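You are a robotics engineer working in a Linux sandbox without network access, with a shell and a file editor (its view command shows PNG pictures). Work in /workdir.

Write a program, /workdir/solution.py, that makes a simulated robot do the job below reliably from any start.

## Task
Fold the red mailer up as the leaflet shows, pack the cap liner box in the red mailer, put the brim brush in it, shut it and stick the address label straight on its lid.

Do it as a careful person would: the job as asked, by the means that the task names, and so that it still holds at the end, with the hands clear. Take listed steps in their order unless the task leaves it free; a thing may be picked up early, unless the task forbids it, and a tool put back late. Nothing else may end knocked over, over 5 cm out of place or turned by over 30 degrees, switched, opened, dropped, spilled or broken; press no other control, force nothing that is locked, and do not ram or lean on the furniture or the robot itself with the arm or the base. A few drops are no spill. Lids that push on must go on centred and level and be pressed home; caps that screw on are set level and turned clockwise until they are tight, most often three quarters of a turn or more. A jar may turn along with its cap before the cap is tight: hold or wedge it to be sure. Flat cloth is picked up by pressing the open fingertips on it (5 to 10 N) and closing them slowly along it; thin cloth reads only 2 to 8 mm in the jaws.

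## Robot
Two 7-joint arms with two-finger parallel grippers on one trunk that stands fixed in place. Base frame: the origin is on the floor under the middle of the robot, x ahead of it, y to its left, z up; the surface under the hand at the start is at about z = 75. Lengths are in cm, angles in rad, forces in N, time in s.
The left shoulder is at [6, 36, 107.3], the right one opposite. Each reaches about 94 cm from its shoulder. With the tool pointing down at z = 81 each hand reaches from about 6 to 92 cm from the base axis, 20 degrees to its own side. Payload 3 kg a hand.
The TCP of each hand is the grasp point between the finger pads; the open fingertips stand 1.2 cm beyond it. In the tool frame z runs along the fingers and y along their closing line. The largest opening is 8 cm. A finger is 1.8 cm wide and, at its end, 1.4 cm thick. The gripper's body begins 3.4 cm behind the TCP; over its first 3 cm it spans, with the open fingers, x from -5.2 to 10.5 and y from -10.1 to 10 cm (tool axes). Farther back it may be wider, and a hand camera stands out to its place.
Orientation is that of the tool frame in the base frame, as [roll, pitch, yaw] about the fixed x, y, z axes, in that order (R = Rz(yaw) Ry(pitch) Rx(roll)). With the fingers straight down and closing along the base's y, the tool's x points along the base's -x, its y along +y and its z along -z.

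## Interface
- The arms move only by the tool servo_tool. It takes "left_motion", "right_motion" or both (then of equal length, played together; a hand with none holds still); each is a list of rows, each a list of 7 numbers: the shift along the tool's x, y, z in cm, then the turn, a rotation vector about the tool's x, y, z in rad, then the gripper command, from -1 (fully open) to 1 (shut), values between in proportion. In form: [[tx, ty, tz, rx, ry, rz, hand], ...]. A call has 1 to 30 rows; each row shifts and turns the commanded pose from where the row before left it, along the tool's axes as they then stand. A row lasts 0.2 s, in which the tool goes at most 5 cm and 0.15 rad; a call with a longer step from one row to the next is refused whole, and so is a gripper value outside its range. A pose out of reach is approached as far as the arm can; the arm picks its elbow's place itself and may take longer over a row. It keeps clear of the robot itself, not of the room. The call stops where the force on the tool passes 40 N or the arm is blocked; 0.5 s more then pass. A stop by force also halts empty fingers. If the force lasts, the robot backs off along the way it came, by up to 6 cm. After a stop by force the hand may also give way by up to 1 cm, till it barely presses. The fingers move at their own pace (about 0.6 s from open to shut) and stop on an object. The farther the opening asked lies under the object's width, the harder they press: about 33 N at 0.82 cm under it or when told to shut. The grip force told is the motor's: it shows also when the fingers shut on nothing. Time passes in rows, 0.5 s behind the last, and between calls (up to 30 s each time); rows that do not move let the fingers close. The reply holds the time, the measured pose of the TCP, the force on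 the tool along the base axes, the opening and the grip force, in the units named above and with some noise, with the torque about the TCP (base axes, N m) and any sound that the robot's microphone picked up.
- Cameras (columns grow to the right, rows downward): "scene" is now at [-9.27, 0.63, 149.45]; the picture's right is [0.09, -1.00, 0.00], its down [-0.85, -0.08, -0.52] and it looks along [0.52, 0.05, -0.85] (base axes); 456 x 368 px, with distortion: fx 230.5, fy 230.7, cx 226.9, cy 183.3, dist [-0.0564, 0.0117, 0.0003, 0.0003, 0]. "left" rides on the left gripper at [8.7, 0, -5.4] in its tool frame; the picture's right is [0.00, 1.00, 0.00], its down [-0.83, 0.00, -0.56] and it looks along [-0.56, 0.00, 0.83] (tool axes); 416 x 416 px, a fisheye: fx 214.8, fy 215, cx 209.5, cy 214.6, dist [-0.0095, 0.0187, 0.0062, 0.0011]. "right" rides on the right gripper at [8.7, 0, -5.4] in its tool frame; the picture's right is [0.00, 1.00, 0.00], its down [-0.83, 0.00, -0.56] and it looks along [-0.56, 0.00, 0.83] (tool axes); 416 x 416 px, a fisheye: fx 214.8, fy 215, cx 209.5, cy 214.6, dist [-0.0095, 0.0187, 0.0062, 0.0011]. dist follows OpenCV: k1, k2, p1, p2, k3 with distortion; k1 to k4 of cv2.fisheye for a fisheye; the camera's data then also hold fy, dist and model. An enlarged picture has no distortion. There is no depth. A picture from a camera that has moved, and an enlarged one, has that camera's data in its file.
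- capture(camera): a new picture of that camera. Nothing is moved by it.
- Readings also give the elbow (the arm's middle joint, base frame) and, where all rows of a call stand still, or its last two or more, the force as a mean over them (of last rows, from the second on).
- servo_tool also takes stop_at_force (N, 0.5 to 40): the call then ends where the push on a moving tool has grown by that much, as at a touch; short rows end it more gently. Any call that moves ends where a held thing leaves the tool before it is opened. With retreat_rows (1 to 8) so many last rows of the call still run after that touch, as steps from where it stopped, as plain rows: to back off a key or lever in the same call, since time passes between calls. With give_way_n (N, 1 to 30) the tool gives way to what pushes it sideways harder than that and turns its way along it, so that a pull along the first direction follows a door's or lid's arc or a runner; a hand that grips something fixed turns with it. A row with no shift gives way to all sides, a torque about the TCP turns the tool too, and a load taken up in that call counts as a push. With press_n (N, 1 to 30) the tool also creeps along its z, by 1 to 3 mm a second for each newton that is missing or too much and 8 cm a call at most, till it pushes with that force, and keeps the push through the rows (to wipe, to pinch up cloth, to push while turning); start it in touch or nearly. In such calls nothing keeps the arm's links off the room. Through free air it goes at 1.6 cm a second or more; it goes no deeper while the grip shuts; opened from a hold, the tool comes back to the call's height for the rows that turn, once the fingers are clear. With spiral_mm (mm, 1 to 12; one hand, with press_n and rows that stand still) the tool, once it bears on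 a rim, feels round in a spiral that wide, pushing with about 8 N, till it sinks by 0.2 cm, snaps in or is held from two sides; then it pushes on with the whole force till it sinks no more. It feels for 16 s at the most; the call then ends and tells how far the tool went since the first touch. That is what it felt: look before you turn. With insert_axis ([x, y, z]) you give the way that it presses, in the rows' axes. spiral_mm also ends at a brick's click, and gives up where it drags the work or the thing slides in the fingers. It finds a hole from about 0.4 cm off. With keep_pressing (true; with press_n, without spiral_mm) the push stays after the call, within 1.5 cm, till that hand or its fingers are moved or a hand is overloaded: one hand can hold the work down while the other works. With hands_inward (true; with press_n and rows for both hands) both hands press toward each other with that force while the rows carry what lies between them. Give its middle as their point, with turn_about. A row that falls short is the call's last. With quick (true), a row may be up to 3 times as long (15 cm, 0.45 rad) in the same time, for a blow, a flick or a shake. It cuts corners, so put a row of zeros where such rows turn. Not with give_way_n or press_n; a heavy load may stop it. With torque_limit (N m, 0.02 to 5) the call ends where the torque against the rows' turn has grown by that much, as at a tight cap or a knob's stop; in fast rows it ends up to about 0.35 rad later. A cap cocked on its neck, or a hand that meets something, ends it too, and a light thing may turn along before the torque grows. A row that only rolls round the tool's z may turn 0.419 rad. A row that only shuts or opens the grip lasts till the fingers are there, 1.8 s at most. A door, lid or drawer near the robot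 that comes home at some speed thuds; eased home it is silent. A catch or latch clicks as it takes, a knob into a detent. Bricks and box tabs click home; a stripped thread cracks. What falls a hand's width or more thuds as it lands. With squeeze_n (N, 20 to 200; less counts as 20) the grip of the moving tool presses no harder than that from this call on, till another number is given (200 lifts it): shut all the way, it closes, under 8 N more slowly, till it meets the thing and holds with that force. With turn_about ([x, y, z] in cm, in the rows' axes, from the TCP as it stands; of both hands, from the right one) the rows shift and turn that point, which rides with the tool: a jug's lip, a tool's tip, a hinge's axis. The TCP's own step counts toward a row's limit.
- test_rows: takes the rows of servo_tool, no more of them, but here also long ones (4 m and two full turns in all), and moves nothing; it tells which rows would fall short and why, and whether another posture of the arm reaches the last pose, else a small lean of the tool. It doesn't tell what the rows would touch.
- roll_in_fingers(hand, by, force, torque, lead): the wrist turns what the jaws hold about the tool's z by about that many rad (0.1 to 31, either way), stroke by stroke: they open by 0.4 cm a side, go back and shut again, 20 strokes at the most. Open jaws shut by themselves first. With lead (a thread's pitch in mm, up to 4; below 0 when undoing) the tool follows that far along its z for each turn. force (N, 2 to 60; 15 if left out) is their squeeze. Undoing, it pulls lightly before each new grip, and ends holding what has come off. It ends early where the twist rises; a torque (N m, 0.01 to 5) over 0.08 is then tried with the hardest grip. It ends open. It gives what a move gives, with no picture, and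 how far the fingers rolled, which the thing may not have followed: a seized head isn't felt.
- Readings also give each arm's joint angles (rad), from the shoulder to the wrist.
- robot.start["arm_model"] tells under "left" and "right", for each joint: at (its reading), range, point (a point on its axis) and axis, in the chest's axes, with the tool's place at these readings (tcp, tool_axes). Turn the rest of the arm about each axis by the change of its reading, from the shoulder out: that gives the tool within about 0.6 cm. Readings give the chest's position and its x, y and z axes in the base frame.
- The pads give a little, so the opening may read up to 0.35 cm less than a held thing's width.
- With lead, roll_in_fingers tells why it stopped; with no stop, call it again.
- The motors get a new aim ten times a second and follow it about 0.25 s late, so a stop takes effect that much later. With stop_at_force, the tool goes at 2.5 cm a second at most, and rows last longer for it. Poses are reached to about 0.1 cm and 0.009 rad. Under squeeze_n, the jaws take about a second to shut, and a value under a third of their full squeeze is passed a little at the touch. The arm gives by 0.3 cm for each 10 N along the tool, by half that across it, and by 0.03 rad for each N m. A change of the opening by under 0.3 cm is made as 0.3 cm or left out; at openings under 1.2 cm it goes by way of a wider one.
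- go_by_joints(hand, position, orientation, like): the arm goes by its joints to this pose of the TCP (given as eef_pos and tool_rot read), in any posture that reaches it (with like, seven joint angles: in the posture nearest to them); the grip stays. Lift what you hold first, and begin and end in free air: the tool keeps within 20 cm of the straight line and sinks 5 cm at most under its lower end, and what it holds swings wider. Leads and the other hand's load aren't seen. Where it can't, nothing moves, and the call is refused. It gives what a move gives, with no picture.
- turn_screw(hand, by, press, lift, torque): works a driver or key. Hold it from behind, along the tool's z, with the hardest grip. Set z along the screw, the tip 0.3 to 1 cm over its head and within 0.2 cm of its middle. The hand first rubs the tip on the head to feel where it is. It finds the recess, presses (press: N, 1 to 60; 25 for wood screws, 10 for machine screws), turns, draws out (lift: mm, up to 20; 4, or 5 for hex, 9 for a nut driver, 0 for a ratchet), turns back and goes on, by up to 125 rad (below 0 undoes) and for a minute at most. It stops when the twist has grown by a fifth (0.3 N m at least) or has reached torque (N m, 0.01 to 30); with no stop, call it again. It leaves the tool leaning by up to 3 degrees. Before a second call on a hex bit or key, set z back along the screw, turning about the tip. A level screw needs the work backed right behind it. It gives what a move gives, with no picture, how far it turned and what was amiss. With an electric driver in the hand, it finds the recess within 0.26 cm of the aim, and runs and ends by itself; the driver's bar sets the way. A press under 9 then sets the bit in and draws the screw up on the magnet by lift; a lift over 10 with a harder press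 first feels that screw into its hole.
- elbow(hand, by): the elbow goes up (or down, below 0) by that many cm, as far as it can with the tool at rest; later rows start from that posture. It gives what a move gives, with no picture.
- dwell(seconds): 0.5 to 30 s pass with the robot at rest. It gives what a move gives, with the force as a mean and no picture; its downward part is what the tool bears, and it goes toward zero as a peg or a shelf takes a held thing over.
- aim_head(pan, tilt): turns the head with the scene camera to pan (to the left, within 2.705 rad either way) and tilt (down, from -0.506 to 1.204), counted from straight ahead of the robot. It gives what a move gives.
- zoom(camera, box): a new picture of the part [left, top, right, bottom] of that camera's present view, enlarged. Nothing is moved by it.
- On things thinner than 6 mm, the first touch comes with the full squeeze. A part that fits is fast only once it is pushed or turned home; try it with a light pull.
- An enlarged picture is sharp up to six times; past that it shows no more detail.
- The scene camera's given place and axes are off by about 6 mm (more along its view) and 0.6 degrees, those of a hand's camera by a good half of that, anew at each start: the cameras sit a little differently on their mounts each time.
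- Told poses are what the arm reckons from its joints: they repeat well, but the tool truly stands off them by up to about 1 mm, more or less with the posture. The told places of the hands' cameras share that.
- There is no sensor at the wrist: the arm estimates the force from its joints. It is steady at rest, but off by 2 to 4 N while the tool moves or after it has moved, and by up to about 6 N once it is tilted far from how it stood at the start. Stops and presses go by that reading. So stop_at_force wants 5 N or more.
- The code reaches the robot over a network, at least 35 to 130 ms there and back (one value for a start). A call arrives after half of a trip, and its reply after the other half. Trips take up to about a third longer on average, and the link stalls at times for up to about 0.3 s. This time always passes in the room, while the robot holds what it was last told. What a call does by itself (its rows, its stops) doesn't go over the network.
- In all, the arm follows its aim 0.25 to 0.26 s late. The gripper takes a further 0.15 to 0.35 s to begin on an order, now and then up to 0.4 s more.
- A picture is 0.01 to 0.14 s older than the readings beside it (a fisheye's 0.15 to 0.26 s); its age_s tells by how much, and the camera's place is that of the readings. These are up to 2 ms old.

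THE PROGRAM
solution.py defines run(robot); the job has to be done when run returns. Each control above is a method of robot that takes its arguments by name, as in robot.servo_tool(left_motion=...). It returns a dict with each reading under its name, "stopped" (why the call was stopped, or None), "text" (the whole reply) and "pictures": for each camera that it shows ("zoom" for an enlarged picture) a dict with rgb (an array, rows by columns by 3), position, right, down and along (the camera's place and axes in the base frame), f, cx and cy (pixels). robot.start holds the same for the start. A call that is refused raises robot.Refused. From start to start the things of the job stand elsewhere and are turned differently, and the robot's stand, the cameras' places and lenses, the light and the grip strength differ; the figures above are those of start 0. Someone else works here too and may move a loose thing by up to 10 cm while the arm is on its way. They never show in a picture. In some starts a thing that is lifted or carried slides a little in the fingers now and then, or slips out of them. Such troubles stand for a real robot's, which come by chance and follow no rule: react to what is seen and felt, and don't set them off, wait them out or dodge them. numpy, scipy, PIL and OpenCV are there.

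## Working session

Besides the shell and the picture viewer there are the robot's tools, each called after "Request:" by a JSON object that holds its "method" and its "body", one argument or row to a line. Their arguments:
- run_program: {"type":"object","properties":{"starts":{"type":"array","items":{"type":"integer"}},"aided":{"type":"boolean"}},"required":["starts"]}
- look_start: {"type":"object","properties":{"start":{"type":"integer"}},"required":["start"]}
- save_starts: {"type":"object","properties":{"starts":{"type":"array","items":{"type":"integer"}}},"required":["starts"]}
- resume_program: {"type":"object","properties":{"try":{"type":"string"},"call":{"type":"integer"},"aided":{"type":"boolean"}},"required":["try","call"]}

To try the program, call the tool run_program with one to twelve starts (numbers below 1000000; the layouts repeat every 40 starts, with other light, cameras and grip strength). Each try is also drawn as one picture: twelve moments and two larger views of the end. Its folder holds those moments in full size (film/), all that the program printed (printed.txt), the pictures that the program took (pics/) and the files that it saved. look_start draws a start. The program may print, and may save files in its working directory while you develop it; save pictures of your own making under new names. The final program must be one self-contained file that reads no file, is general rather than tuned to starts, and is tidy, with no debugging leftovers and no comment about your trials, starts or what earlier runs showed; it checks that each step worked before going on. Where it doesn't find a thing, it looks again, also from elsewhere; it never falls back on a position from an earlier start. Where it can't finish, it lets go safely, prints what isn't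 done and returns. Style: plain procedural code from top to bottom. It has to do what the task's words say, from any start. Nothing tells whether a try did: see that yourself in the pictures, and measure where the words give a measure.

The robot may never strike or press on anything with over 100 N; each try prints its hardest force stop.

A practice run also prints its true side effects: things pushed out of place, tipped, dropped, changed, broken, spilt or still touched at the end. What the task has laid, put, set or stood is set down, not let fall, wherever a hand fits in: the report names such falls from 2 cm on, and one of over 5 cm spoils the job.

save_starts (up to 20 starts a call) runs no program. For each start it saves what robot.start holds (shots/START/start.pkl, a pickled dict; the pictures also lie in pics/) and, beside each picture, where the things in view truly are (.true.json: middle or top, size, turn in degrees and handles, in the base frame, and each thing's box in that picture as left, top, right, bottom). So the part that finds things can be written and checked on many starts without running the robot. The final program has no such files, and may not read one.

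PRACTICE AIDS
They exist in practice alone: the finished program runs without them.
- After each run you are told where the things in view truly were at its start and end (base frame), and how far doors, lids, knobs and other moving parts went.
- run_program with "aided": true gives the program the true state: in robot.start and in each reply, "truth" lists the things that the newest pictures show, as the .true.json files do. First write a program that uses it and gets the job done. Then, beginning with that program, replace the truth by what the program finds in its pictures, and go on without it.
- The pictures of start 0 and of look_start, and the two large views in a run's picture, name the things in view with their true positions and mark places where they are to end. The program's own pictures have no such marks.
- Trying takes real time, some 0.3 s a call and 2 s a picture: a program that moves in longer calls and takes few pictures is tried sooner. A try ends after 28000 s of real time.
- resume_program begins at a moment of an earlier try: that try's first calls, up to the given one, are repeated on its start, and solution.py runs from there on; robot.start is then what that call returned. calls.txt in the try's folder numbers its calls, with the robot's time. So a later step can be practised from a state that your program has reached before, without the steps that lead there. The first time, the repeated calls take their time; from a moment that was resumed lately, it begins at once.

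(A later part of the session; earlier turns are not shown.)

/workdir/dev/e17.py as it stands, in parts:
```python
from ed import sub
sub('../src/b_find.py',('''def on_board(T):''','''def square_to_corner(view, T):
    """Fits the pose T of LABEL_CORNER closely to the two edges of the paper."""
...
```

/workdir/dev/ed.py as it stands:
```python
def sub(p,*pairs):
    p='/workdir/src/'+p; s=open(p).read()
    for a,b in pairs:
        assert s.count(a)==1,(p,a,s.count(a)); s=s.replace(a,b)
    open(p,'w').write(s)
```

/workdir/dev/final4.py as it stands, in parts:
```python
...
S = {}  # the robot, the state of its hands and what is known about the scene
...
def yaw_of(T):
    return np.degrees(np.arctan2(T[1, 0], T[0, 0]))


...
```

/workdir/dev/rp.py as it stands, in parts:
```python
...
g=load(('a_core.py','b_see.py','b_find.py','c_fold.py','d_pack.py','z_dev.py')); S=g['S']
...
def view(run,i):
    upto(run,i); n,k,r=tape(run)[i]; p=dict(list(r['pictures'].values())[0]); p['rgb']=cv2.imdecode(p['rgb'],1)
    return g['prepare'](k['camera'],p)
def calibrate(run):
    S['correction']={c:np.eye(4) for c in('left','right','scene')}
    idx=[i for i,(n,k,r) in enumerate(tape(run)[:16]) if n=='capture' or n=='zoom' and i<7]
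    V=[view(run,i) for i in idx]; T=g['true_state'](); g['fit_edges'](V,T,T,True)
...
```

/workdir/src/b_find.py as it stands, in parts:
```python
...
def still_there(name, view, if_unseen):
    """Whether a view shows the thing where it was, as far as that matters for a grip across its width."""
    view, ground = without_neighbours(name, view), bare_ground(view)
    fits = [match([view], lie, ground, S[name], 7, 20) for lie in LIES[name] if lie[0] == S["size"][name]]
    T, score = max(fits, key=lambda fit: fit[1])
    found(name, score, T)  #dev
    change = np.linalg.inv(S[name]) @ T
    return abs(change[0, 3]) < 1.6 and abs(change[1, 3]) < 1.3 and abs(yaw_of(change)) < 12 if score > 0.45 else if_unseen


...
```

```bash
cd /workdir; grep -v "^\[" runs/120_start250/log.txt | cut -c1-170 | head -120; grep -o "f\[[^]]*\]" runs/120_start250/log.txt | tr -d 'f[]' | awk -F, '{f=sqrt($1*$1+$2*$2+$3*$3); if(f>22) print f}' | tr '\n' ' '
```

```text
  look #15 q0.97 e[-0.0,0.1]-1 
  found #20 label q0.81 [0.04,-0.14,0.18]-0.0
edge 44.8 board -11.2
== stand the front and back walls upright 0 15.6
  look #25 q0.98 e[-0.0,0.1]-1 
  look #32 q0.98 e[0.1,0.1]-0 
  look #40 q0.90 e[0.0,0.2]-1 
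  look #68 q0.98 e[0.1,0.1]-0 
  look #79 q0.97 e[0.1,0.1]-1 B=87 Lb=-41(+22) Rb=-19 
  look #90 q0.96 e[0.1,0.1]-1 F=86 Lb=-19 
== fold the right ears in 0 152.6
  look #95 q0.91 e[0.1,-0.0]-1 
  look #102 q0.96 e[0.1,0.0]-1 
  look #110 q0.96 e[0.1,0.1]-0 F=86 
  look #115 q0.90 e[0.2,0.1]-0 
  look #122 q0.93 e[0.1,0.2]-1 
  look #127 q0.93 e[0.2,0.2]-1 
  look #140 q0.92 e[0.2,0.1]-1 B=76 
  look #154 q0.96 e[0.1,0.1]-1 Ro=23 Rt=1 Ri=1 
  look #167 q0.95 e[0.1,0.1]-1 
== roll the left wall over its ears 0 259.9
  look #172 q0.90 e[0.1,0.1]-1 
  look #179 q0.92 e[0.1,0.1]-0 Rf=87(-8) 
  look #185 q0.93 e[0.1,0.1]-0 Rf=87(-10) 
  look #198 q0.97 e[0.0,0.1]-0 B=72 Rf=87(-13) Rb=83(-10) 
  look #211 q0.96 e[0.0,0.1]-0 B=86 tuck=9 Lo=29 Lt=1 Li=1 Rf=87(-16) Rb=83(-11) 
  look #216 q0.86 e[0.0,0.1]-0 Rf=87(-16) Rb=83(-12) 
  >> 222 heard: click
  look #234 q0.95 e[0.1,0.0]-1 tuck=1 Rf=87(-19) 
== roll the right wall over its ears 0 373.9
  look #239 q0.87 e[0.0,0.1]-1 Rf=87(-18) 
  look #245 q0.86 e[0.2,0.2]-0 lid=-1(-4) Rf=87(-16) 
  look #250 q0.80 e[0.1,0.2]-1 lid=-1(-5) Rf=87(-13) 
  >> 256 heard: click
  look #264 q0.76 e[0.2,0.2]-1 lid=0(-6) 
  look #276 q0.93 e[0.1,0.1]-0 Rw=91 
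  look #289 q0.95 e[0.1,0.1]-0 
== fold the lid's wings in 0 466.9
  look #294 q0.92 e[0.0,0.0]-0 lid=-0(-4) 
  look #300 q0.96 e[-0.0,0.1]-1 lid=-0(-5) 
  look #311 q0.95 e[0.0,0.1]-0 Lw=90 
== crease the tuck flap 0 500.8
  look #316 q0.97 e[0.0,0.1]-0 Lf=89(-9) 
  look #325 q0.89 e[0.1,0.1]-0 
  look #337 q0.95 e[0.1,0.1]-1 lid=-55 tuck=52 Lf=89(-10) 
== pack the cap liner box 0 542.0
   match liner (10.5, 4.5, 1.7) 0.86 True
  found #341 liner q0.86 [-0.18,-0.17,0.00]-0.0
   match brush (9, 3.2, 1.8) 0.87 True
  found #341 brush q0.87 [-0.26,-0.20,0.00]-0.0
plan liner -1.12 right 0.38
  found #346 liner q0.56 [-0.26,-0.09,0.00]-0.5
  found #349 liner q0.48 [-0.05,-0.13,0.00]0.5
SETBACK #349 the liner has been moved pick:1692 < pack:1743 < <lambda>:1913 < carry_out:1933
  look #362 q0.98 e[0.1,0.1]-1 
  look #367 q0.95 e[0.1,0.1]-1 Lf=89(-8) 
== pack the cap liner box 1 586.6
   match liner (10.5, 4.5, 1.7) 0.74 True
   match liner (10.5, 4.5, 1.7) 0.36 True
  found #371 liner q0.74 [-0.13,-0.09,0.00]-1.0
   match brush (9, 3.2, 1.8) 0.88 True
  found #371 brush q0.88 [-0.22,-0.20,0.00]-180.0
plan liner -3.81 left -0.47
press liner [0.5,-6.0,0.0] [(0, 'right', np.float64(0.7))] [0.42,0.03,-0.91]
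   match liner (10.5, 4.5, 1.7) 0.81 True
  found #382 liner q0.81 [-0.08,-0.20,0.00]-0.0
   match brush (9, 3.2, 1.8) 0.87 True
  found #382 brush q0.87 [-0.18,-0.12,0.00]-0.5
plan liner -0.1 right 1.68
  found #387 liner q0.45 [0.00,-0.16,0.00]-1.0
SETBACK #387 the liner has been moved pick:1692 < pack:1743 < <lambda>:1913 < carry_out:1933
  look #400 q0.97 e[0.1,0.1]-1 Lf=89(-8) 
  look #405 q0.97 e[0.1,0.1]-1 Rb=89(-9) 
== pack the cap liner box 2 653.8
   match liner (10.5, 4.5, 1.7) 0.81 True
  found #409 liner q0.81 [-0.08,-0.20,0.00]-0.5
   match brush (9, 3.2, 1.8) 0.86 True
  found #409 brush q0.86 [-0.18,-0.15,0.00]-180.0
plan liner -0.1 right 1.72
  found #414 liner q0.45 [-0.04,-0.12,0.00]-1.0
SETBACK #414 the liner has been moved pick:1692 < pack:1743 < <lambda>:1913 < carry_out:1933
  look #427 q0.97 e[0.1,0.1]-1 Rb=89(-9) 
  look #432 q0.96 e[0.1,0.1]-1 Lf=89(-9) Rb=89(-9) 
== pack the cap liner box 3 695.6
   match liner (10.5, 4.5, 1.7) 0.81 True
  found #436 liner q0.81 [-0.08,-0.20,0.00]-0.5
   match brush (9, 3.2, 1.8) 0.86 True
  found #436 brush q0.86 [-0.22,-0.15,0.00]-179.5
plan liner -0.1 right 1.72
  found #441 liner q0.45 [0.00,-0.12,0.00]-1.0
  found #444 liner q0.41 [-0.07,0.76,0.00]-28.5
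  look #454 q0.88 e[0.0,0.1]-1 Lf=89(-9) 
  packed? liner 0.81 0.0 0.76
  look #467 q0.96 e[0.1,0.1]-0 Lf=89(-9) Lb=89(-8) 
== put the brim brush in 0 743.2
   match brush (9, 3.2, 1.8) 0.88 True
  found #471 brush q0.88 [-0.14,-0.11,0.00]-179.5
plan brush -0.16 right 4.08
  found #476 brush q0.87 [-0.06,-0.07,0.00]-180.0
  found #479 brush q0.85 [-0.22,-0.11,0.00]-180.0
  look #489 q0.92 e[-0.0,0.0]-0 Lf=89(-12) Lb=89(-10) 
  packed? brush 0.64 0.73 0.51
  look #502 q0.94 e[0.1,0.1]-0 Lf=89(-9) Lb=89(-8) 
== shut the mailer 0 787.3
  look #507 q0.95 e[0.0,0.1]-0 Lf=89(-10) Lb=89(-8) 
  look #524 q0.98 e[0.1,0.1]-0 Lf=89(-9) Rb=89(-9) 
== stick the label on 0 828.1
  look #528 q0.99 e[0.1,0.1]-0 Lf=89(-9) Rb=89(-9) 
  found #528 label q0.07 [-30.26,-23.97,-1.70]-2.3
  found #533 label q0.86 [0.04,-0.18,0.18]-0.5
  found #538 label q0.80 [-0.00,-0.14,0.18]-0.0
  found #546 label q0.20 [0.03,4.25,-11.57]-2.0
  look #551 q0.96 e[-0.1,0.1]0 lid=92(+8) tuck=88(-13) Lf=89(-8) 
  slide 0.9 [0.08,0.15] 0.6
  look #574 q0.86 e[0.1,0.1]0 Lf=89(-9) 
  found #574 label q0.90 [-0.04,0.00,0.40]0.0
END liner [0.49,0.71,2.00] -2.0
END brush [0.10,0.10,3.80] 0.0
END label [2.60,-0.05,6.20] 1.0
END F=89 B=91 lid=92 tuck=88 Lw=90 Lf=89 Lb=89 Lo=90 Lt=90 Li=89 Rw=91 Rf=89 Rb=89 Ro=90 Rt=95 Ri=84
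24.9199 29.9666 23.5584 23.5584 
```

```bash
cd /workdir/dev; cat > t250c.py <<'E'
from rp import *
run='120_start250'; calibrate(run); ims=[]
for i in (341,346,387,444):
    v0=view(run,i); S['mailer']=g['true_mailer'](); L=g['TRUTH']['address label']; S['feeder']=g['level'](*L['centre'][:2],L['yaw'],83.3); B=g['true_thing']('liner')
    v=g['without_neighbours']('liner',v0); gr=g['bare_ground'](v0)
    print(i,g['match']([v],g['LIES']['liner'][0],gr,B,1,5)[1],g['match']([v0],g['LIES']['liner'][0],gr,B,1,5)[1],g['match']([v0],g['LIES']['liner'][0],g['BOARD'],B,1,5)[1])
    im=((v['rgb']/np.percentile(v['rgb'],98)).clip(0,1)**.7*255*(1-.5*v['blind'][...,None])).astype(np.uint8)
    cv2.polylines(im,[np.int32(g['project'](v,g['apply'](B,g['rim'](g['oblong'](-7.05,7.05,-4.05,4.05))[0])))],True,(0,255,0),1); ims.append(im)
cv2.imwrite('t.png',np.hstack(ims)[...,::-1])
E
python t250c.py
```

```text
341 0.8592205 0.8592205 0.85457647
346 0.562461 0.562461 0.5032023
387 0.44410226 0.43857777 0.44283956
444 0.3790883 0.36775714 0.34194466
```

View /workdir/dev/t.png

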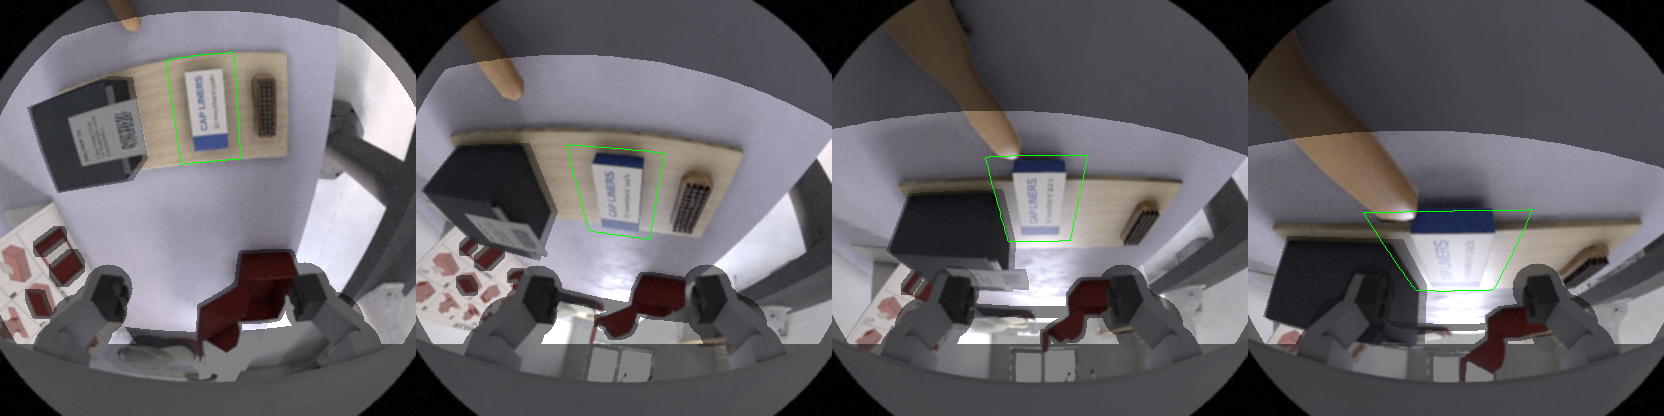

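```bash
cd /workdir/dev; python - <<'E'
from ed import sub
sub('b_find.py',
('''    return abs(change[0, 3]) < 1.6 and abs(change[1, 3]) < 1.3 and abs(yaw_of(change)) < 12 if score > 0.45 else if_unseen
''','''    in_place = abs(change[0, 3]) < 1.6 and abs(change[1, 3]) < 1.3 and abs(yaw_of(change)) < 12
    return in_place if score > (0.3 if in_place else 0.45) else if_unseen
'''))
E
cd ../src; ./mkfinal; cd ..; python dev/sheet.py 119
```

```text
undefined set() unused {'run'}
twice set()
 1913 11471 86745 ../solution.py
```

View /workdir/dev/sheet.png

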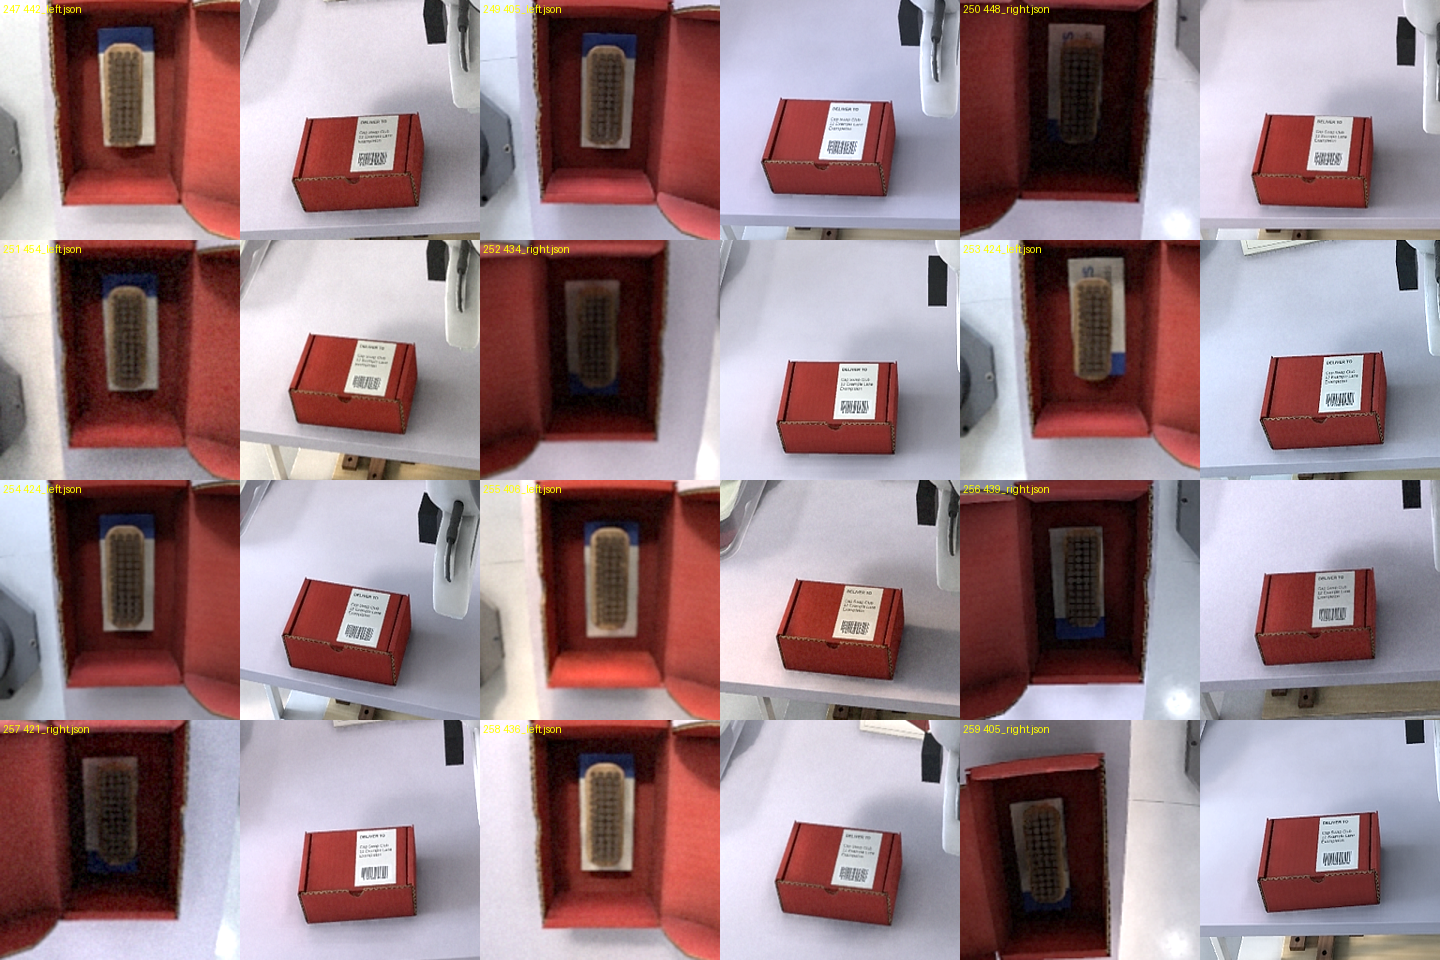

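Request:
{"method": "run_program", "body": {
  "starts": [260,261,262,263,264,265,266,267,268,269,270,271]
}}

```text
start 260: the program ran to its end; ended at 731 s after 448 calls; force stops 0; side effects: none; picture: runs/121_start260/film.png
truly, at the start (base frame, cm): red mailer middle [56.0, 14.3, 75.1], turned -59.0 degrees; cap liner box middle [62.1, -17.6, 76.6], turned -91.0 degrees; red mailer inside top [56.3, 14.5, 75.3], turned -59.0 degrees; brim brush middle [54.6, -17.5, 76.7], turned -91.0 degrees; address label middle [73.2, -17.7, 83.3], turned -91.0 degrees; red mailer left outer wall middle [50.0, 24.1, 75.1], turned to -0.0 degrees (shut 90.0, open 0.0); red mailer left back ear middle [57.4, 27.0, 75.1], turned to 0.0 degrees (shut 90.0, open 0.0); red mailer left wall top middle [48.3, 27.0, 75.1], turned to -0.0 degrees (shut 90.0, open 0.0); red mailer left inner wall middle [46.6, 29.8, 75.1], turned to -0.0 degrees (shut 90.0, open 0.0); red mailer back wall middle [62.8, 18.5, 75.1], turned to -0.0 degrees (shut 90.0, open 0.0); red mailer left front ear middle [44.0, 18.9, 75.1], turned to -0.0 degrees (shut 90.0, open 0.0); red mailer left lid wing middle [64.5, 30.5, 75.1], turned to 0.0 degrees (shut 90.0, open 0.0); red mailer front wall middle [49.2, 10.2, 75.1], turned to 0.0 degrees (shut 90.0, open 0.0); label feeder middle [77.2, -17.8, 79.5], turned -91.0 degrees; red mailer lid middle [69.4, 22.5, 75.1], turned to -0.0 degrees (shut 90.0, open 0.0); parcel board middle [67.6, -17.7, 75.4], turned -91.0 degrees
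truly, at the end (base frame, cm): address label middle [51.9, 13.9, 81.2], turned -89.0 degrees; red mailer left wall top middle [51.8, 24.6, 81.3], turned to 89.7 degrees (shut 90.0, open 0.0); red mailer right wall top middle [52.1, 8.6, 81.2], turned to 94.8 degrees (shut 90.0, open 0.0); red mailer right front ear middle [49.3, 8.5, 78.1], turned to 89.4 degrees (shut 90.0, open 0.0); red mailer left outer wall middle [51.7, 25.0, 78.2], turned to 89.5 degrees (shut 90.0, open 0.0); red mailer right outer wall middle [52.1, 8.3, 78.2], turned to 89.6 degrees (shut 90.0, open 0.0); red mailer left lid wing middle [51.9, 23.7, 78.8], turned to 92.2 degrees (shut 90.0, open 0.0); red mailer right lid wing middle [52.2, 9.5, 78.8], turned to 91.5 degrees (shut 90.0, open 0.0); red mailer left inner wall middle [51.8, 24.3, 78.3], turned to 89.7 degrees (shut 90.0, open 0.0); red mailer right inner wall middle [52.1, 9.0, 78.2], turned to 84.5 degrees (shut 90.0, open 0.0); red mailer lid middle [52.0, 16.6, 81.0], turned to 91.5 degrees (shut 90.0, open 0.0); red mailer front wall middle [47.0, 16.5, 78.2], turned to 89.3 degrees (shut 90.0, open 0.0); red mailer tuck flap middle [47.3, 16.5, 78.1], turned to 88.1 degrees (shut 90.0, open 0.0); red mailer back wall middle [56.8, 16.7, 78.2], turned to 91.1 degrees (shut 90.0, open 0.0); parcel board middle [67.6, -17.7, 75.4], turned -91.0 degrees; label feeder middle [77.2, -17.8, 79.5], turned -91.0 degrees
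truly, parts that move: red mailer left outer wall turns from 90 (shut) to 0 (open) degrees: -0 at the start, -0 to 90.4 on the way, 89.5 at the end; red mailer left back ear turns from 90 (shut) to 0 (open) degrees: 0 at the start, -41.2 to 147.8 on the way, 89.4 at the end; red mailer left wall top turns from 90 (shut) to 0 (open) degrees: -0 at the start, -0 to 96.3 on the way, 89.7 at the end; red mailer left inner wall turns from 90 (shut) to 0 (open) degrees: -0 at the start, -0 to 108.7 on the way, 89.7 at the end; red mailer back wall turns from 90 (shut) to 0 (open) degrees: -0 at the start, -0 to 152.3 on the way, 91.1 at the end; red mailer left front ear turns from 90 (shut) to 0 (open) degrees: -0 at the start, -22.3 to 152.2 on the way, 89.4 at the end; red mailer left lid wing turns from 90 (shut) to 0 (open) degrees: 0 at the start, -0.1 to 159 on the way, 92.2 at the end; red mailer front wall turns from 90 (shut) to 0 (open) degrees: 0 at the start, 0 to 146.3 on the way, 89.3 at the end
The mailer is folded, packed, shut and labelled.

start 261: the program ran to its end; ended at 785 s after 479 calls; force stops 0; side effects: none; picture: runs/121_start261/film.png
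truly, at the start (base frame, cm): red mailer middle [66.3, 10.9, 75.1], turned -62.0 degrees; cap liner box middle [69.9, -20.3, 76.6], turned -101.0 degrees; red mailer inside top [66.6, 11.1, 75.3], turned -62.0 degrees; brim brush middle [62.5, -18.9, 76.7], turned -101.0 degrees; address label middle [80.8, -22.3, 83.3], turned -101.0 degrees; red mailer left front ear middle [54.6, 16.2, 75.1], turned to -0.0 degrees (shut 90.0, open 0.0); red mailer front wall middle [59.3, 7.2, 75.1], turned to 0.0 degrees (shut 90.0, open 0.0); red mailer left outer wall middle [60.9, 21.0, 75.1], turned to -0.0 degrees (shut 90.0, open 0.0); red mailer left wall top middle [59.3, 24.0, 75.1], turned to -0.0 degrees (shut 90.0, open 0.0); red mailer left inner wall middle [57.7, 26.9, 75.1], turned to -0.0 degrees (shut 90.0, open 0.0); parcel board middle [75.3, -21.3, 75.4], turned -101.0 degrees; red mailer left back ear middle [68.4, 23.5, 75.1], turned to 0.0 degrees (shut 90.0, open 0.0); red mailer right front ear middle [64.2, -1.7, 75.1], turned to -0.0 degrees (shut 90.0, open 0.0); red mailer back wall middle [73.3, 14.7, 75.1], turned to -0.0 degrees (shut 90.0, open 0.0); red mailer right outer wall middle [71.6, 0.9, 75.1], turned to -0.0 degrees (shut 90.0, open 0.0); red mailer right inner wall middle [74.8, -5.0, 75.1], turned to -0.0 degrees (shut 90.0, open 0.0)
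truly, at the end (base frame, cm): red mailer middle [62.4, 19.7, 75.2], turned -72.0 degrees; address label middle [62.9, 17.4, 81.2], turned -72.0 degrees; red mailer right wall top middle [64.9, 12.1, 81.2], turned to 94.8 degrees (shut 90.0, open 0.0); red mailer left wall top middle [59.9, 27.3, 81.3], turned to 89.5 degrees (shut 90.0, open 0.0); red mailer right outer wall middle [65.0, 11.7, 78.2], turned to 89.6 degrees (shut 90.0, open 0.0); red mailer left outer wall middle [59.8, 27.6, 78.2], turned to 89.5 degrees (shut 90.0, open 0.0); red mailer right lid wing middle [64.8, 12.9, 78.8], turned to 90.8 degrees (shut 90.0, open 0.0); red mailer left inner wall middle [60.0, 26.9, 78.3], turned to 89.8 degrees (shut 90.0, open 0.0); red mailer right inner wall middle [64.8, 12.4, 78.2], turned to 84.5 degrees (shut 90.0, open 0.0); red mailer lid middle [62.4, 19.7, 81.0], turned to 91.5 degrees (shut 90.0, open 0.0); red mailer front wall middle [57.7, 18.1, 78.2], turned to 89.2 degrees (shut 90.0, open 0.0); red mailer tuck flap middle [58.0, 18.2, 78.1], turned to 88.1 degrees (shut 90.0, open 0.0); red mailer back wall middle [67.0, 21.2, 78.2], turned to 91.3 degrees (shut 90.0, open 0.0); parcel board middle [75.4, -21.3, 75.4], turned -101.0 degrees; label feeder middle [84.8, -23.1, 79.5], turned -101.0 degrees; box lid middle [91.3, 50.8, 85.0], turned -88.0 degrees
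truly, parts that move: red mailer left front ear turns from 90 (shut) to 0 (open) degrees: -0 at the start, -21.4 to 152.1 on the way, 89.4 at the end; red mailer front wall turns from 90 (shut) to 0 (open) degrees: 0 at the start, 0 to 146 on the way, 89.2 at the end; red mailer left outer wall turns from 90 (shut) to 0 (open) degrees: -0 at the start, -0.1 to 90.4 on the way, 89.5 at the end; red mailer left wall top turns from 90 (shut) to 0 (open) degrees: -0 at the start, -0.1 to 97.2 on the way, 89.5 at the end; red mailer left inner wall turns from 90 (shut) to 0 (open) degrees: -0 at the start, -0.1 to 109.9 on the way, 89.8 at the end; red mailer left back ear turns from 90 (shut) to 0 (open) degrees: 0 at the start, -37 to 149.3 on the way, 89.4 at the end; red mailer right front ear turns from 90 (shut) to 0 (open) degrees: -0 at the start, -21.4 to 151.5 on the way, 89.4 at the end; red mailer back wall turns from 90 (shut) to 0 (open) degrees: -0 at the start, -1.7 to 151.3 on the way, 91.3 at the end
Setback in trying to put the brim brush in: the brush has been moved.
The mailer is folded, packed, shut and labelled.

start 262: the program ran to its end; ended at 836 s after 501 calls; force stops 0; side effects: none; picture: runs/121_start262/film.png
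truly, at the start (base frame, cm): red mailer middle [48.9, 15.1, 75.1], turned -78.0 degrees; cap liner box middle [51.9, -17.3, 76.6], turned -82.0 degrees; red mailer inside top [49.3, 15.2, 75.3], turned -78.0 degrees; brim brush middle [44.5, -18.3, 76.7], turned -82.0 degrees; address label middle [62.9, -15.8, 83.3], turned -82.0 degrees; red mailer left outer wall middle [46.5, 26.2, 75.1], turned to -0.0 degrees (shut 90.0, open 0.0); red mailer left back ear middle [54.4, 26.6, 75.1], turned to 0.0 degrees (shut 90.0, open 0.0); red mailer left wall top middle [45.8, 29.5, 75.1], turned to -0.0 degrees (shut 90.0, open 0.0); red mailer left front ear middle [39.1, 23.4, 75.1], turned to -0.0 degrees (shut 90.0, open 0.0); red mailer back wall middle [56.7, 16.7, 75.1], turned to -0.0 degrees (shut 90.0, open 0.0); red mailer front wall middle [41.1, 13.4, 75.1], turned to 0.0 degrees (shut 90.0, open 0.0); red mailer left inner wall middle [45.1, 32.8, 75.1], turned to -0.0 degrees (shut 90.0, open 0.0); red mailer left lid wing middle [62.3, 27.5, 75.1], turned to 0.0 degrees (shut 90.0, open 0.0); red mailer lid middle [64.3, 18.3, 75.1], turned to -0.0 degrees (shut 90.0, open 0.0); red mailer right outer wall middle [51.2, 3.9, 75.1], turned to -0.0 degrees (shut 90.0, open 0.0); red mailer right back ear middle [58.6, 6.8, 75.1], turned to 0.0 degrees (shut 90.0, open 0.0)
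truly, at the end (base frame, cm): red mailer middle [50.9, 17.1, 75.2], turned -90.0 degrees; address label middle [50.8, 14.3, 81.2], turned -90.0 degrees; red mailer left wall top middle [50.9, 25.1, 81.3], turned to 90.1 degrees (shut 90.0, open 0.0); red mailer right wall top middle [50.9, 9.1, 81.2], turned to 94.8 degrees (shut 90.0, open 0.0); red mailer right front ear middle [48.1, 9.1, 78.1], turned to 89.4 degrees (shut 90.0, open 0.0); red mailer left outer wall middle [50.9, 25.4, 78.2], turned to 89.5 degrees (shut 90.0, open 0.0); red mailer right outer wall middle [50.9, 8.7, 78.2], turned to 89.6 degrees (shut 90.0, open 0.0); red mailer right lid wing middle [51.1, 9.9, 78.8], turned to 91.2 degrees (shut 90.0, open 0.0); red mailer left inner wall middle [50.9, 24.7, 78.3], turned to 89.3 degrees (shut 90.0, open 0.0); red mailer right inner wall middle [50.9, 9.4, 78.2], turned to 84.5 degrees (shut 90.0, open 0.0); red mailer lid middle [50.9, 17.1, 81.0], turned to 91.5 degrees (shut 90.0, open 0.0); red mailer front wall middle [46.0, 17.1, 78.2], turned to 89.2 degrees (shut 90.0, open 0.0); red mailer tuck flap middle [46.3, 17.1, 78.1], turned to 88.1 degrees (shut 90.0, open 0.0); parcel board middle [57.4, -16.5, 75.4], turned -82.0 degrees; red mailer back wall middle [55.7, 17.1, 78.2], turned to 91.2 degrees (shut 90.0, open 0.0); label feeder middle [66.9, -15.2, 79.5], turned -82.0 degrees
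truly, parts that move: red mailer left outer wall turns from 90 (shut) to 0 (open) degrees: -0 at the start, -0.5 to 90.4 on the way, 89.5 at the end; red mailer left back ear turns from 90 (shut) to 0 (open) degrees: 0 at the start, -46.2 to 146.3 on the way, 89.4 at the end; red mailer left wall top turns from 90 (shut) to 0 (open) degrees: -0 at the start, -0 to 96.1 on the way, 90.1 at the end; red mailer left front ear turns from 90 (shut) to 0 (open) degrees: -0 at the start, -21.5 to 152.4 on the way, 89.4 at the end; red mailer back wall turns from 90 (shut) to 0 (open) degrees: -0 at the start, -0 to 153.8 on the way, 91.2 at the end; red mailer front wall turns from 90 (shut) to 0 (open) degrees: 0 at the start, -0.2 to 146 on the way, 89.2 at the end; red mailer left inner wall turns from 90 (shut) to 0 (open) degrees: -0 at the start, -0 to 109.4 on the way, 89.3 at the end; red mailer left lid wing turns from 90 (shut) to 0 (open) degrees: 0 at the start, -0.1 to 158.2 on the way, 91.9 at the end
Setback in trying to put the brim brush in: the brush has slipped out.
The mailer is folded, packed, shut and labelled.

start 263: the program ran to its end; ended at 750 s after 479 calls; force stops 0; side effects: none; picture: runs/121_start263/film.png
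truly, at the start (base frame, cm): red mailer middle [53.1, 20.2, 75.1], turned -91.0 degrees; cap liner box middle [53.6, -14.7, 76.6], turned -93.0 degrees; red mailer inside top [53.5, 20.2, 75.3], turned -91.0 degrees; brim brush middle [46.1, -14.3, 76.7], turned -93.0 degrees; address label middle [64.6, -15.2, 83.3], turned -93.0 degrees; red mailer back wall middle [61.1, 20.0, 75.1], turned to -0.0 degrees (shut 90.0, open 0.0); red mailer left back ear middle [61.1, 30.1, 75.1], turned to 0.0 degrees (shut 90.0, open 0.0); red mailer left outer wall middle [53.4, 31.6, 75.1], turned to -0.0 degrees (shut 90.0, open 0.0); red mailer front wall middle [45.2, 20.3, 75.1], turned to 0.0 degrees (shut 90.0, open 0.0); red mailer left wall top middle [53.4, 34.9, 75.1], turned to -0.0 degrees (shut 90.0, open 0.0); red mailer lid middle [68.9, 19.8, 75.1], turned to -0.0 degrees (shut 90.0, open 0.0); label feeder middle [68.7, -15.4, 79.5], turned -93.0 degrees; red mailer left front ear middle [45.5, 30.5, 75.1], turned to -0.0 degrees (shut 90.0, open 0.0); red mailer left lid wing middle [69.0, 29.2, 75.1], turned to 0.0 degrees (shut 90.0, open 0.0); red mailer right back ear middle [60.7, 9.9, 75.1], turned to 0.0 degrees (shut 90.0, open 0.0); red mailer right outer wall middle [52.9, 8.8, 75.1], turned to -0.0 degrees (shut 90.0, open 0.0)
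truly, at the end (base frame, cm): address label middle [50.5, 17.4, 81.2], turned -88.0 degrees; red mailer left wall top middle [50.5, 28.2, 81.3], turned to 89.1 degrees (shut 90.0, open 0.0); red mailer right wall top middle [50.9, 12.1, 81.3], turned to 81.3 degrees (shut 90.0, open 0.0); red mailer right front ear middle [48.1, 12.1, 78.1], turned to 89.4 degrees (shut 90.0, open 0.0); red mailer left outer wall middle [50.5, 28.5, 78.2], turned to 89.5 degrees (shut 90.0, open 0.0); red mailer left lid wing middle [50.7, 27.3, 78.8], turned to 90.7 degrees (shut 90.0, open 0.0); red mailer right outer wall middle [50.9, 11.8, 78.2], turned to 89.6 degrees (shut 90.0, open 0.0); red mailer left inner wall middle [50.5, 27.8, 78.3], turned to 90.2 degrees (shut 90.0, open 0.0); red mailer right lid wing middle [51.0, 13.0, 78.8], turned to 91.1 degrees (shut 90.0, open 0.0); red mailer right inner wall middle [50.9, 12.5, 78.4], turned to 98.0 degrees (shut 90.0, open 0.0); red mailer lid middle [50.7, 20.1, 81.0], turned to 91.5 degrees (shut 90.0, open 0.0); red mailer front wall middle [45.7, 20.0, 78.2], turned to 89.2 degrees (shut 90.0, open 0.0); red mailer tuck flap middle [46.0, 20.0, 78.1], turned to 88.1 degrees (shut 90.0, open 0.0); red mailer back wall middle [55.5, 20.2, 78.2], turned to 91.2 degrees (shut 90.0, open 0.0); parcel board middle [59.1, -15.0, 75.4], turned -93.0 degrees; label feeder middle [68.6, -15.4, 79.5], turned -93.0 degrees
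truly, parts that move: red mailer back wall turns from 90 (shut) to 0 (open) degrees: -0 at the start, -0 to 153.7 on the way, 91.2 at the end; red mailer left back ear turns from 90 (shut) to 0 (open) degrees: 0 at the start, -45.7 to 147.5 on the way, 89.4 at the end; red mailer left outer wall turns from 90 (shut) to 0 (open) degrees: -0 at the start, -0 to 90.4 on the way, 89.5 at the end; red mailer front wall turns from 90 (shut) to 0 (open) degrees: 0 at the start, 0 to 146.9 on the way, 89.2 at the end; red mailer left wall top turns from 90 (shut) to 0 (open) degrees: -0 at the start, -0 to 96.6 on the way, 89.1 at the end; red mailer lid turns from 90 (shut) to 0 (open) degrees: -0 at the start, -76.6 to 91.5 on the way, 91.5 at the end; red mailer left front ear turns from 90 (shut) to 0 (open) degrees: -0 at the start, -23.8 to 152.3 on the way, 89.4 at the end; red mailer left lid wing turns from 90 (shut) to 0 (open) degrees: 0 at the start, -0.1 to 156.5 on the way, 90.7 at the end
The mailer is folded, packed, shut and labelled.

start 264: the program ran to its end; ended at 753 s after 477 calls; force stops 0; side effects: none; picture: runs/121_start264/film.png
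truly, at the start (base frame, cm): red mailer middle [51.2, 18.6, 75.1], turned -74.0 degrees; cap liner box middle [50.8, -17.0, 76.6], turned -90.0 degrees; red mailer inside top [51.6, 18.7, 75.3], turned -74.0 degrees; brim brush middle [43.3, -17.0, 76.7], turned -90.0 degrees; address label middle [61.8, -17.1, 83.3], turned -90.0 degrees; label feeder middle [65.9, -17.1, 79.5], turned -90.0 degrees; parcel board middle [56.3, -17.1, 75.4], turned -90.0 degrees; red mailer back wall middle [58.9, 20.7, 75.1], turned to -0.0 degrees (shut 90.0, open 0.0); red mailer left back ear middle [56.0, 30.4, 75.1], turned to 0.0 degrees (shut 90.0, open 0.0); red mailer left outer wall middle [48.1, 29.5, 75.1], turned to -0.0 degrees (shut 90.0, open 0.0); cap brush middle [65.9, -37.8, 76.6], turned -62.0 degrees; red mailer left lid wing middle [63.8, 31.9, 75.1], turned to 0.0 degrees (shut 90.0, open 0.0); red mailer lid middle [66.4, 22.8, 75.1], turned to -0.0 degrees (shut 90.0, open 0.0); red mailer left wall top middle [47.2, 32.8, 75.1], turned to -0.0 degrees (shut 90.0, open 0.0); red mailer left inner wall middle [46.3, 36.0, 75.1], turned to -0.0 degrees (shut 90.0, open 0.0); red mailer left front ear middle [41.0, 26.2, 75.1], turned to -0.0 degrees (shut 90.0, open 0.0)
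truly, at the end (base frame, cm): address label middle [51.5, 14.2, 81.2], turned -89.0 degrees; red mailer left wall top middle [51.4, 24.9, 81.3], turned to 89.4 degrees (shut 90.0, open 0.0); red mailer right wall top middle [51.6, 8.8, 81.2], turned to 94.8 degrees (shut 90.0, open 0.0); red mailer left outer wall middle [51.4, 25.2, 78.2], turned to 89.5 degrees (shut 90.0, open 0.0); red mailer right front ear middle [48.8, 8.8, 78.1], turned to 89.4 degrees (shut 90.0, open 0.0); red mailer left lid wing middle [51.6, 24.0, 78.8], turned to 91.6 degrees (shut 90.0, open 0.0); red mailer right outer wall middle [51.6, 8.5, 78.2], turned to 89.6 degrees (shut 90.0, open 0.0); red mailer left inner wall middle [51.4, 24.5, 78.3], turned to 89.9 degrees (shut 90.0, open 0.0); red mailer right lid wing middle [51.7, 9.7, 78.8], turned to 91.0 degrees (shut 90.0, open 0.0); red mailer right inner wall middle [51.6, 9.2, 78.2], turned to 84.5 degrees (shut 90.0, open 0.0); red mailer lid middle [51.5, 16.9, 81.0], turned to 91.5 degrees (shut 90.0, open 0.0); red mailer front wall middle [46.6, 16.8, 78.2], turned to 89.2 degrees (shut 90.0, open 0.0); red mailer tuck flap middle [46.9, 16.8, 78.1], turned to 88.1 degrees (shut 90.0, open 0.0); parcel board middle [56.4, -17.0, 75.4], turned -90.0 degrees; red mailer back wall middle [56.3, 16.9, 78.2], turned to 91.2 degrees (shut 90.0, open 0.0); label feeder middle [66.0, -17.1, 79.5], turned -90.0 degrees
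truly, parts that move: red mailer back wall turns from 90 (shut) to 0 (open) degrees: -0 at the start, -0 to 153.2 on the way, 91.2 at the end; red mailer left back ear turns from 90 (shut) to 0 (open) degrees: 0 at the start, -43.9 to 148.3 on the way, 89.4 at the end; red mailer left outer wall turns from 90 (shut) to 0 (open) degrees: -0 at the start, -0.6 to 90.4 on the way, 89.5 at the end; red mailer left lid wing turns from 90 (shut) to 0 (open) degrees: 0 at the start, -0.1 to 157.9 on the way, 91.6 at the end; red mailer lid turns from 90 (shut) to 0 (open) degrees: -0 at the start, -76.2 to 91.5 on the way, 91.5 at the end; red mailer left wall top turns from 90 (shut) to 0 (open) degrees: -0 at the start, -0 to 97.6 on the way, 89.4 at the end; red mailer left inner wall turns from 90 (shut) to 0 (open) degrees: -0 at the start, -0 to 109 on the way, 89.9 at the end; red mailer left front ear turns from 90 (shut) to 0 (open) degrees: -0 at the start, -25.5 to 150.5 on the way, 89.4 at the end
The mailer is folded, packed, shut and labelled.

start 265: the program ran to its end; ended at 719 s after 469 calls; force stops 1, the hardest at 40 N; side effects: none; picture: runs/121_start265/film.png
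truly, at the start (base frame, cm): red mailer middle [54.7, 5.4, 75.1], turned -60.0 degrees; cap liner box middle [58.9, -22.8, 76.6], turned -93.0 degrees; red mailer inside top [55.1, 5.6, 75.3], turned -60.0 degrees; brim brush middle [51.4, -22.3, 76.7], turned -93.0 degrees; address label middle [69.9, -23.5, 83.3], turned -93.0 degrees; red mailer left front ear middle [42.9, 10.3, 75.1], turned to -0.0 degrees (shut 90.0, open 0.0); parcel board middle [64.4, -23.1, 75.4], turned -93.0 degrees; red mailer front wall middle [47.9, 1.4, 75.1], turned to 0.0 degrees (shut 90.0, open 0.0); red mailer right front ear middle [53.0, -7.3, 75.1], turned to -0.0 degrees (shut 90.0, open 0.0); red mailer left outer wall middle [49.1, 15.3, 75.1], turned to -0.0 degrees (shut 90.0, open 0.0); red mailer left wall top middle [47.4, 18.2, 75.1], turned to -0.0 degrees (shut 90.0, open 0.0); red mailer left inner wall middle [45.7, 21.0, 75.1], turned to -0.0 degrees (shut 90.0, open 0.0); label feeder middle [74.0, -23.7, 79.5], turned -93.0 degrees; red mailer right inner wall middle [63.7, -10.3, 75.1], turned to -0.0 degrees (shut 90.0, open 0.0); red mailer right wall top middle [62.1, -7.5, 75.1], turned to -0.0 degrees (shut 90.0, open 0.0); red mailer left back ear middle [56.5, 18.0, 75.1], turned to 0.0 degrees (shut 90.0, open 0.0)
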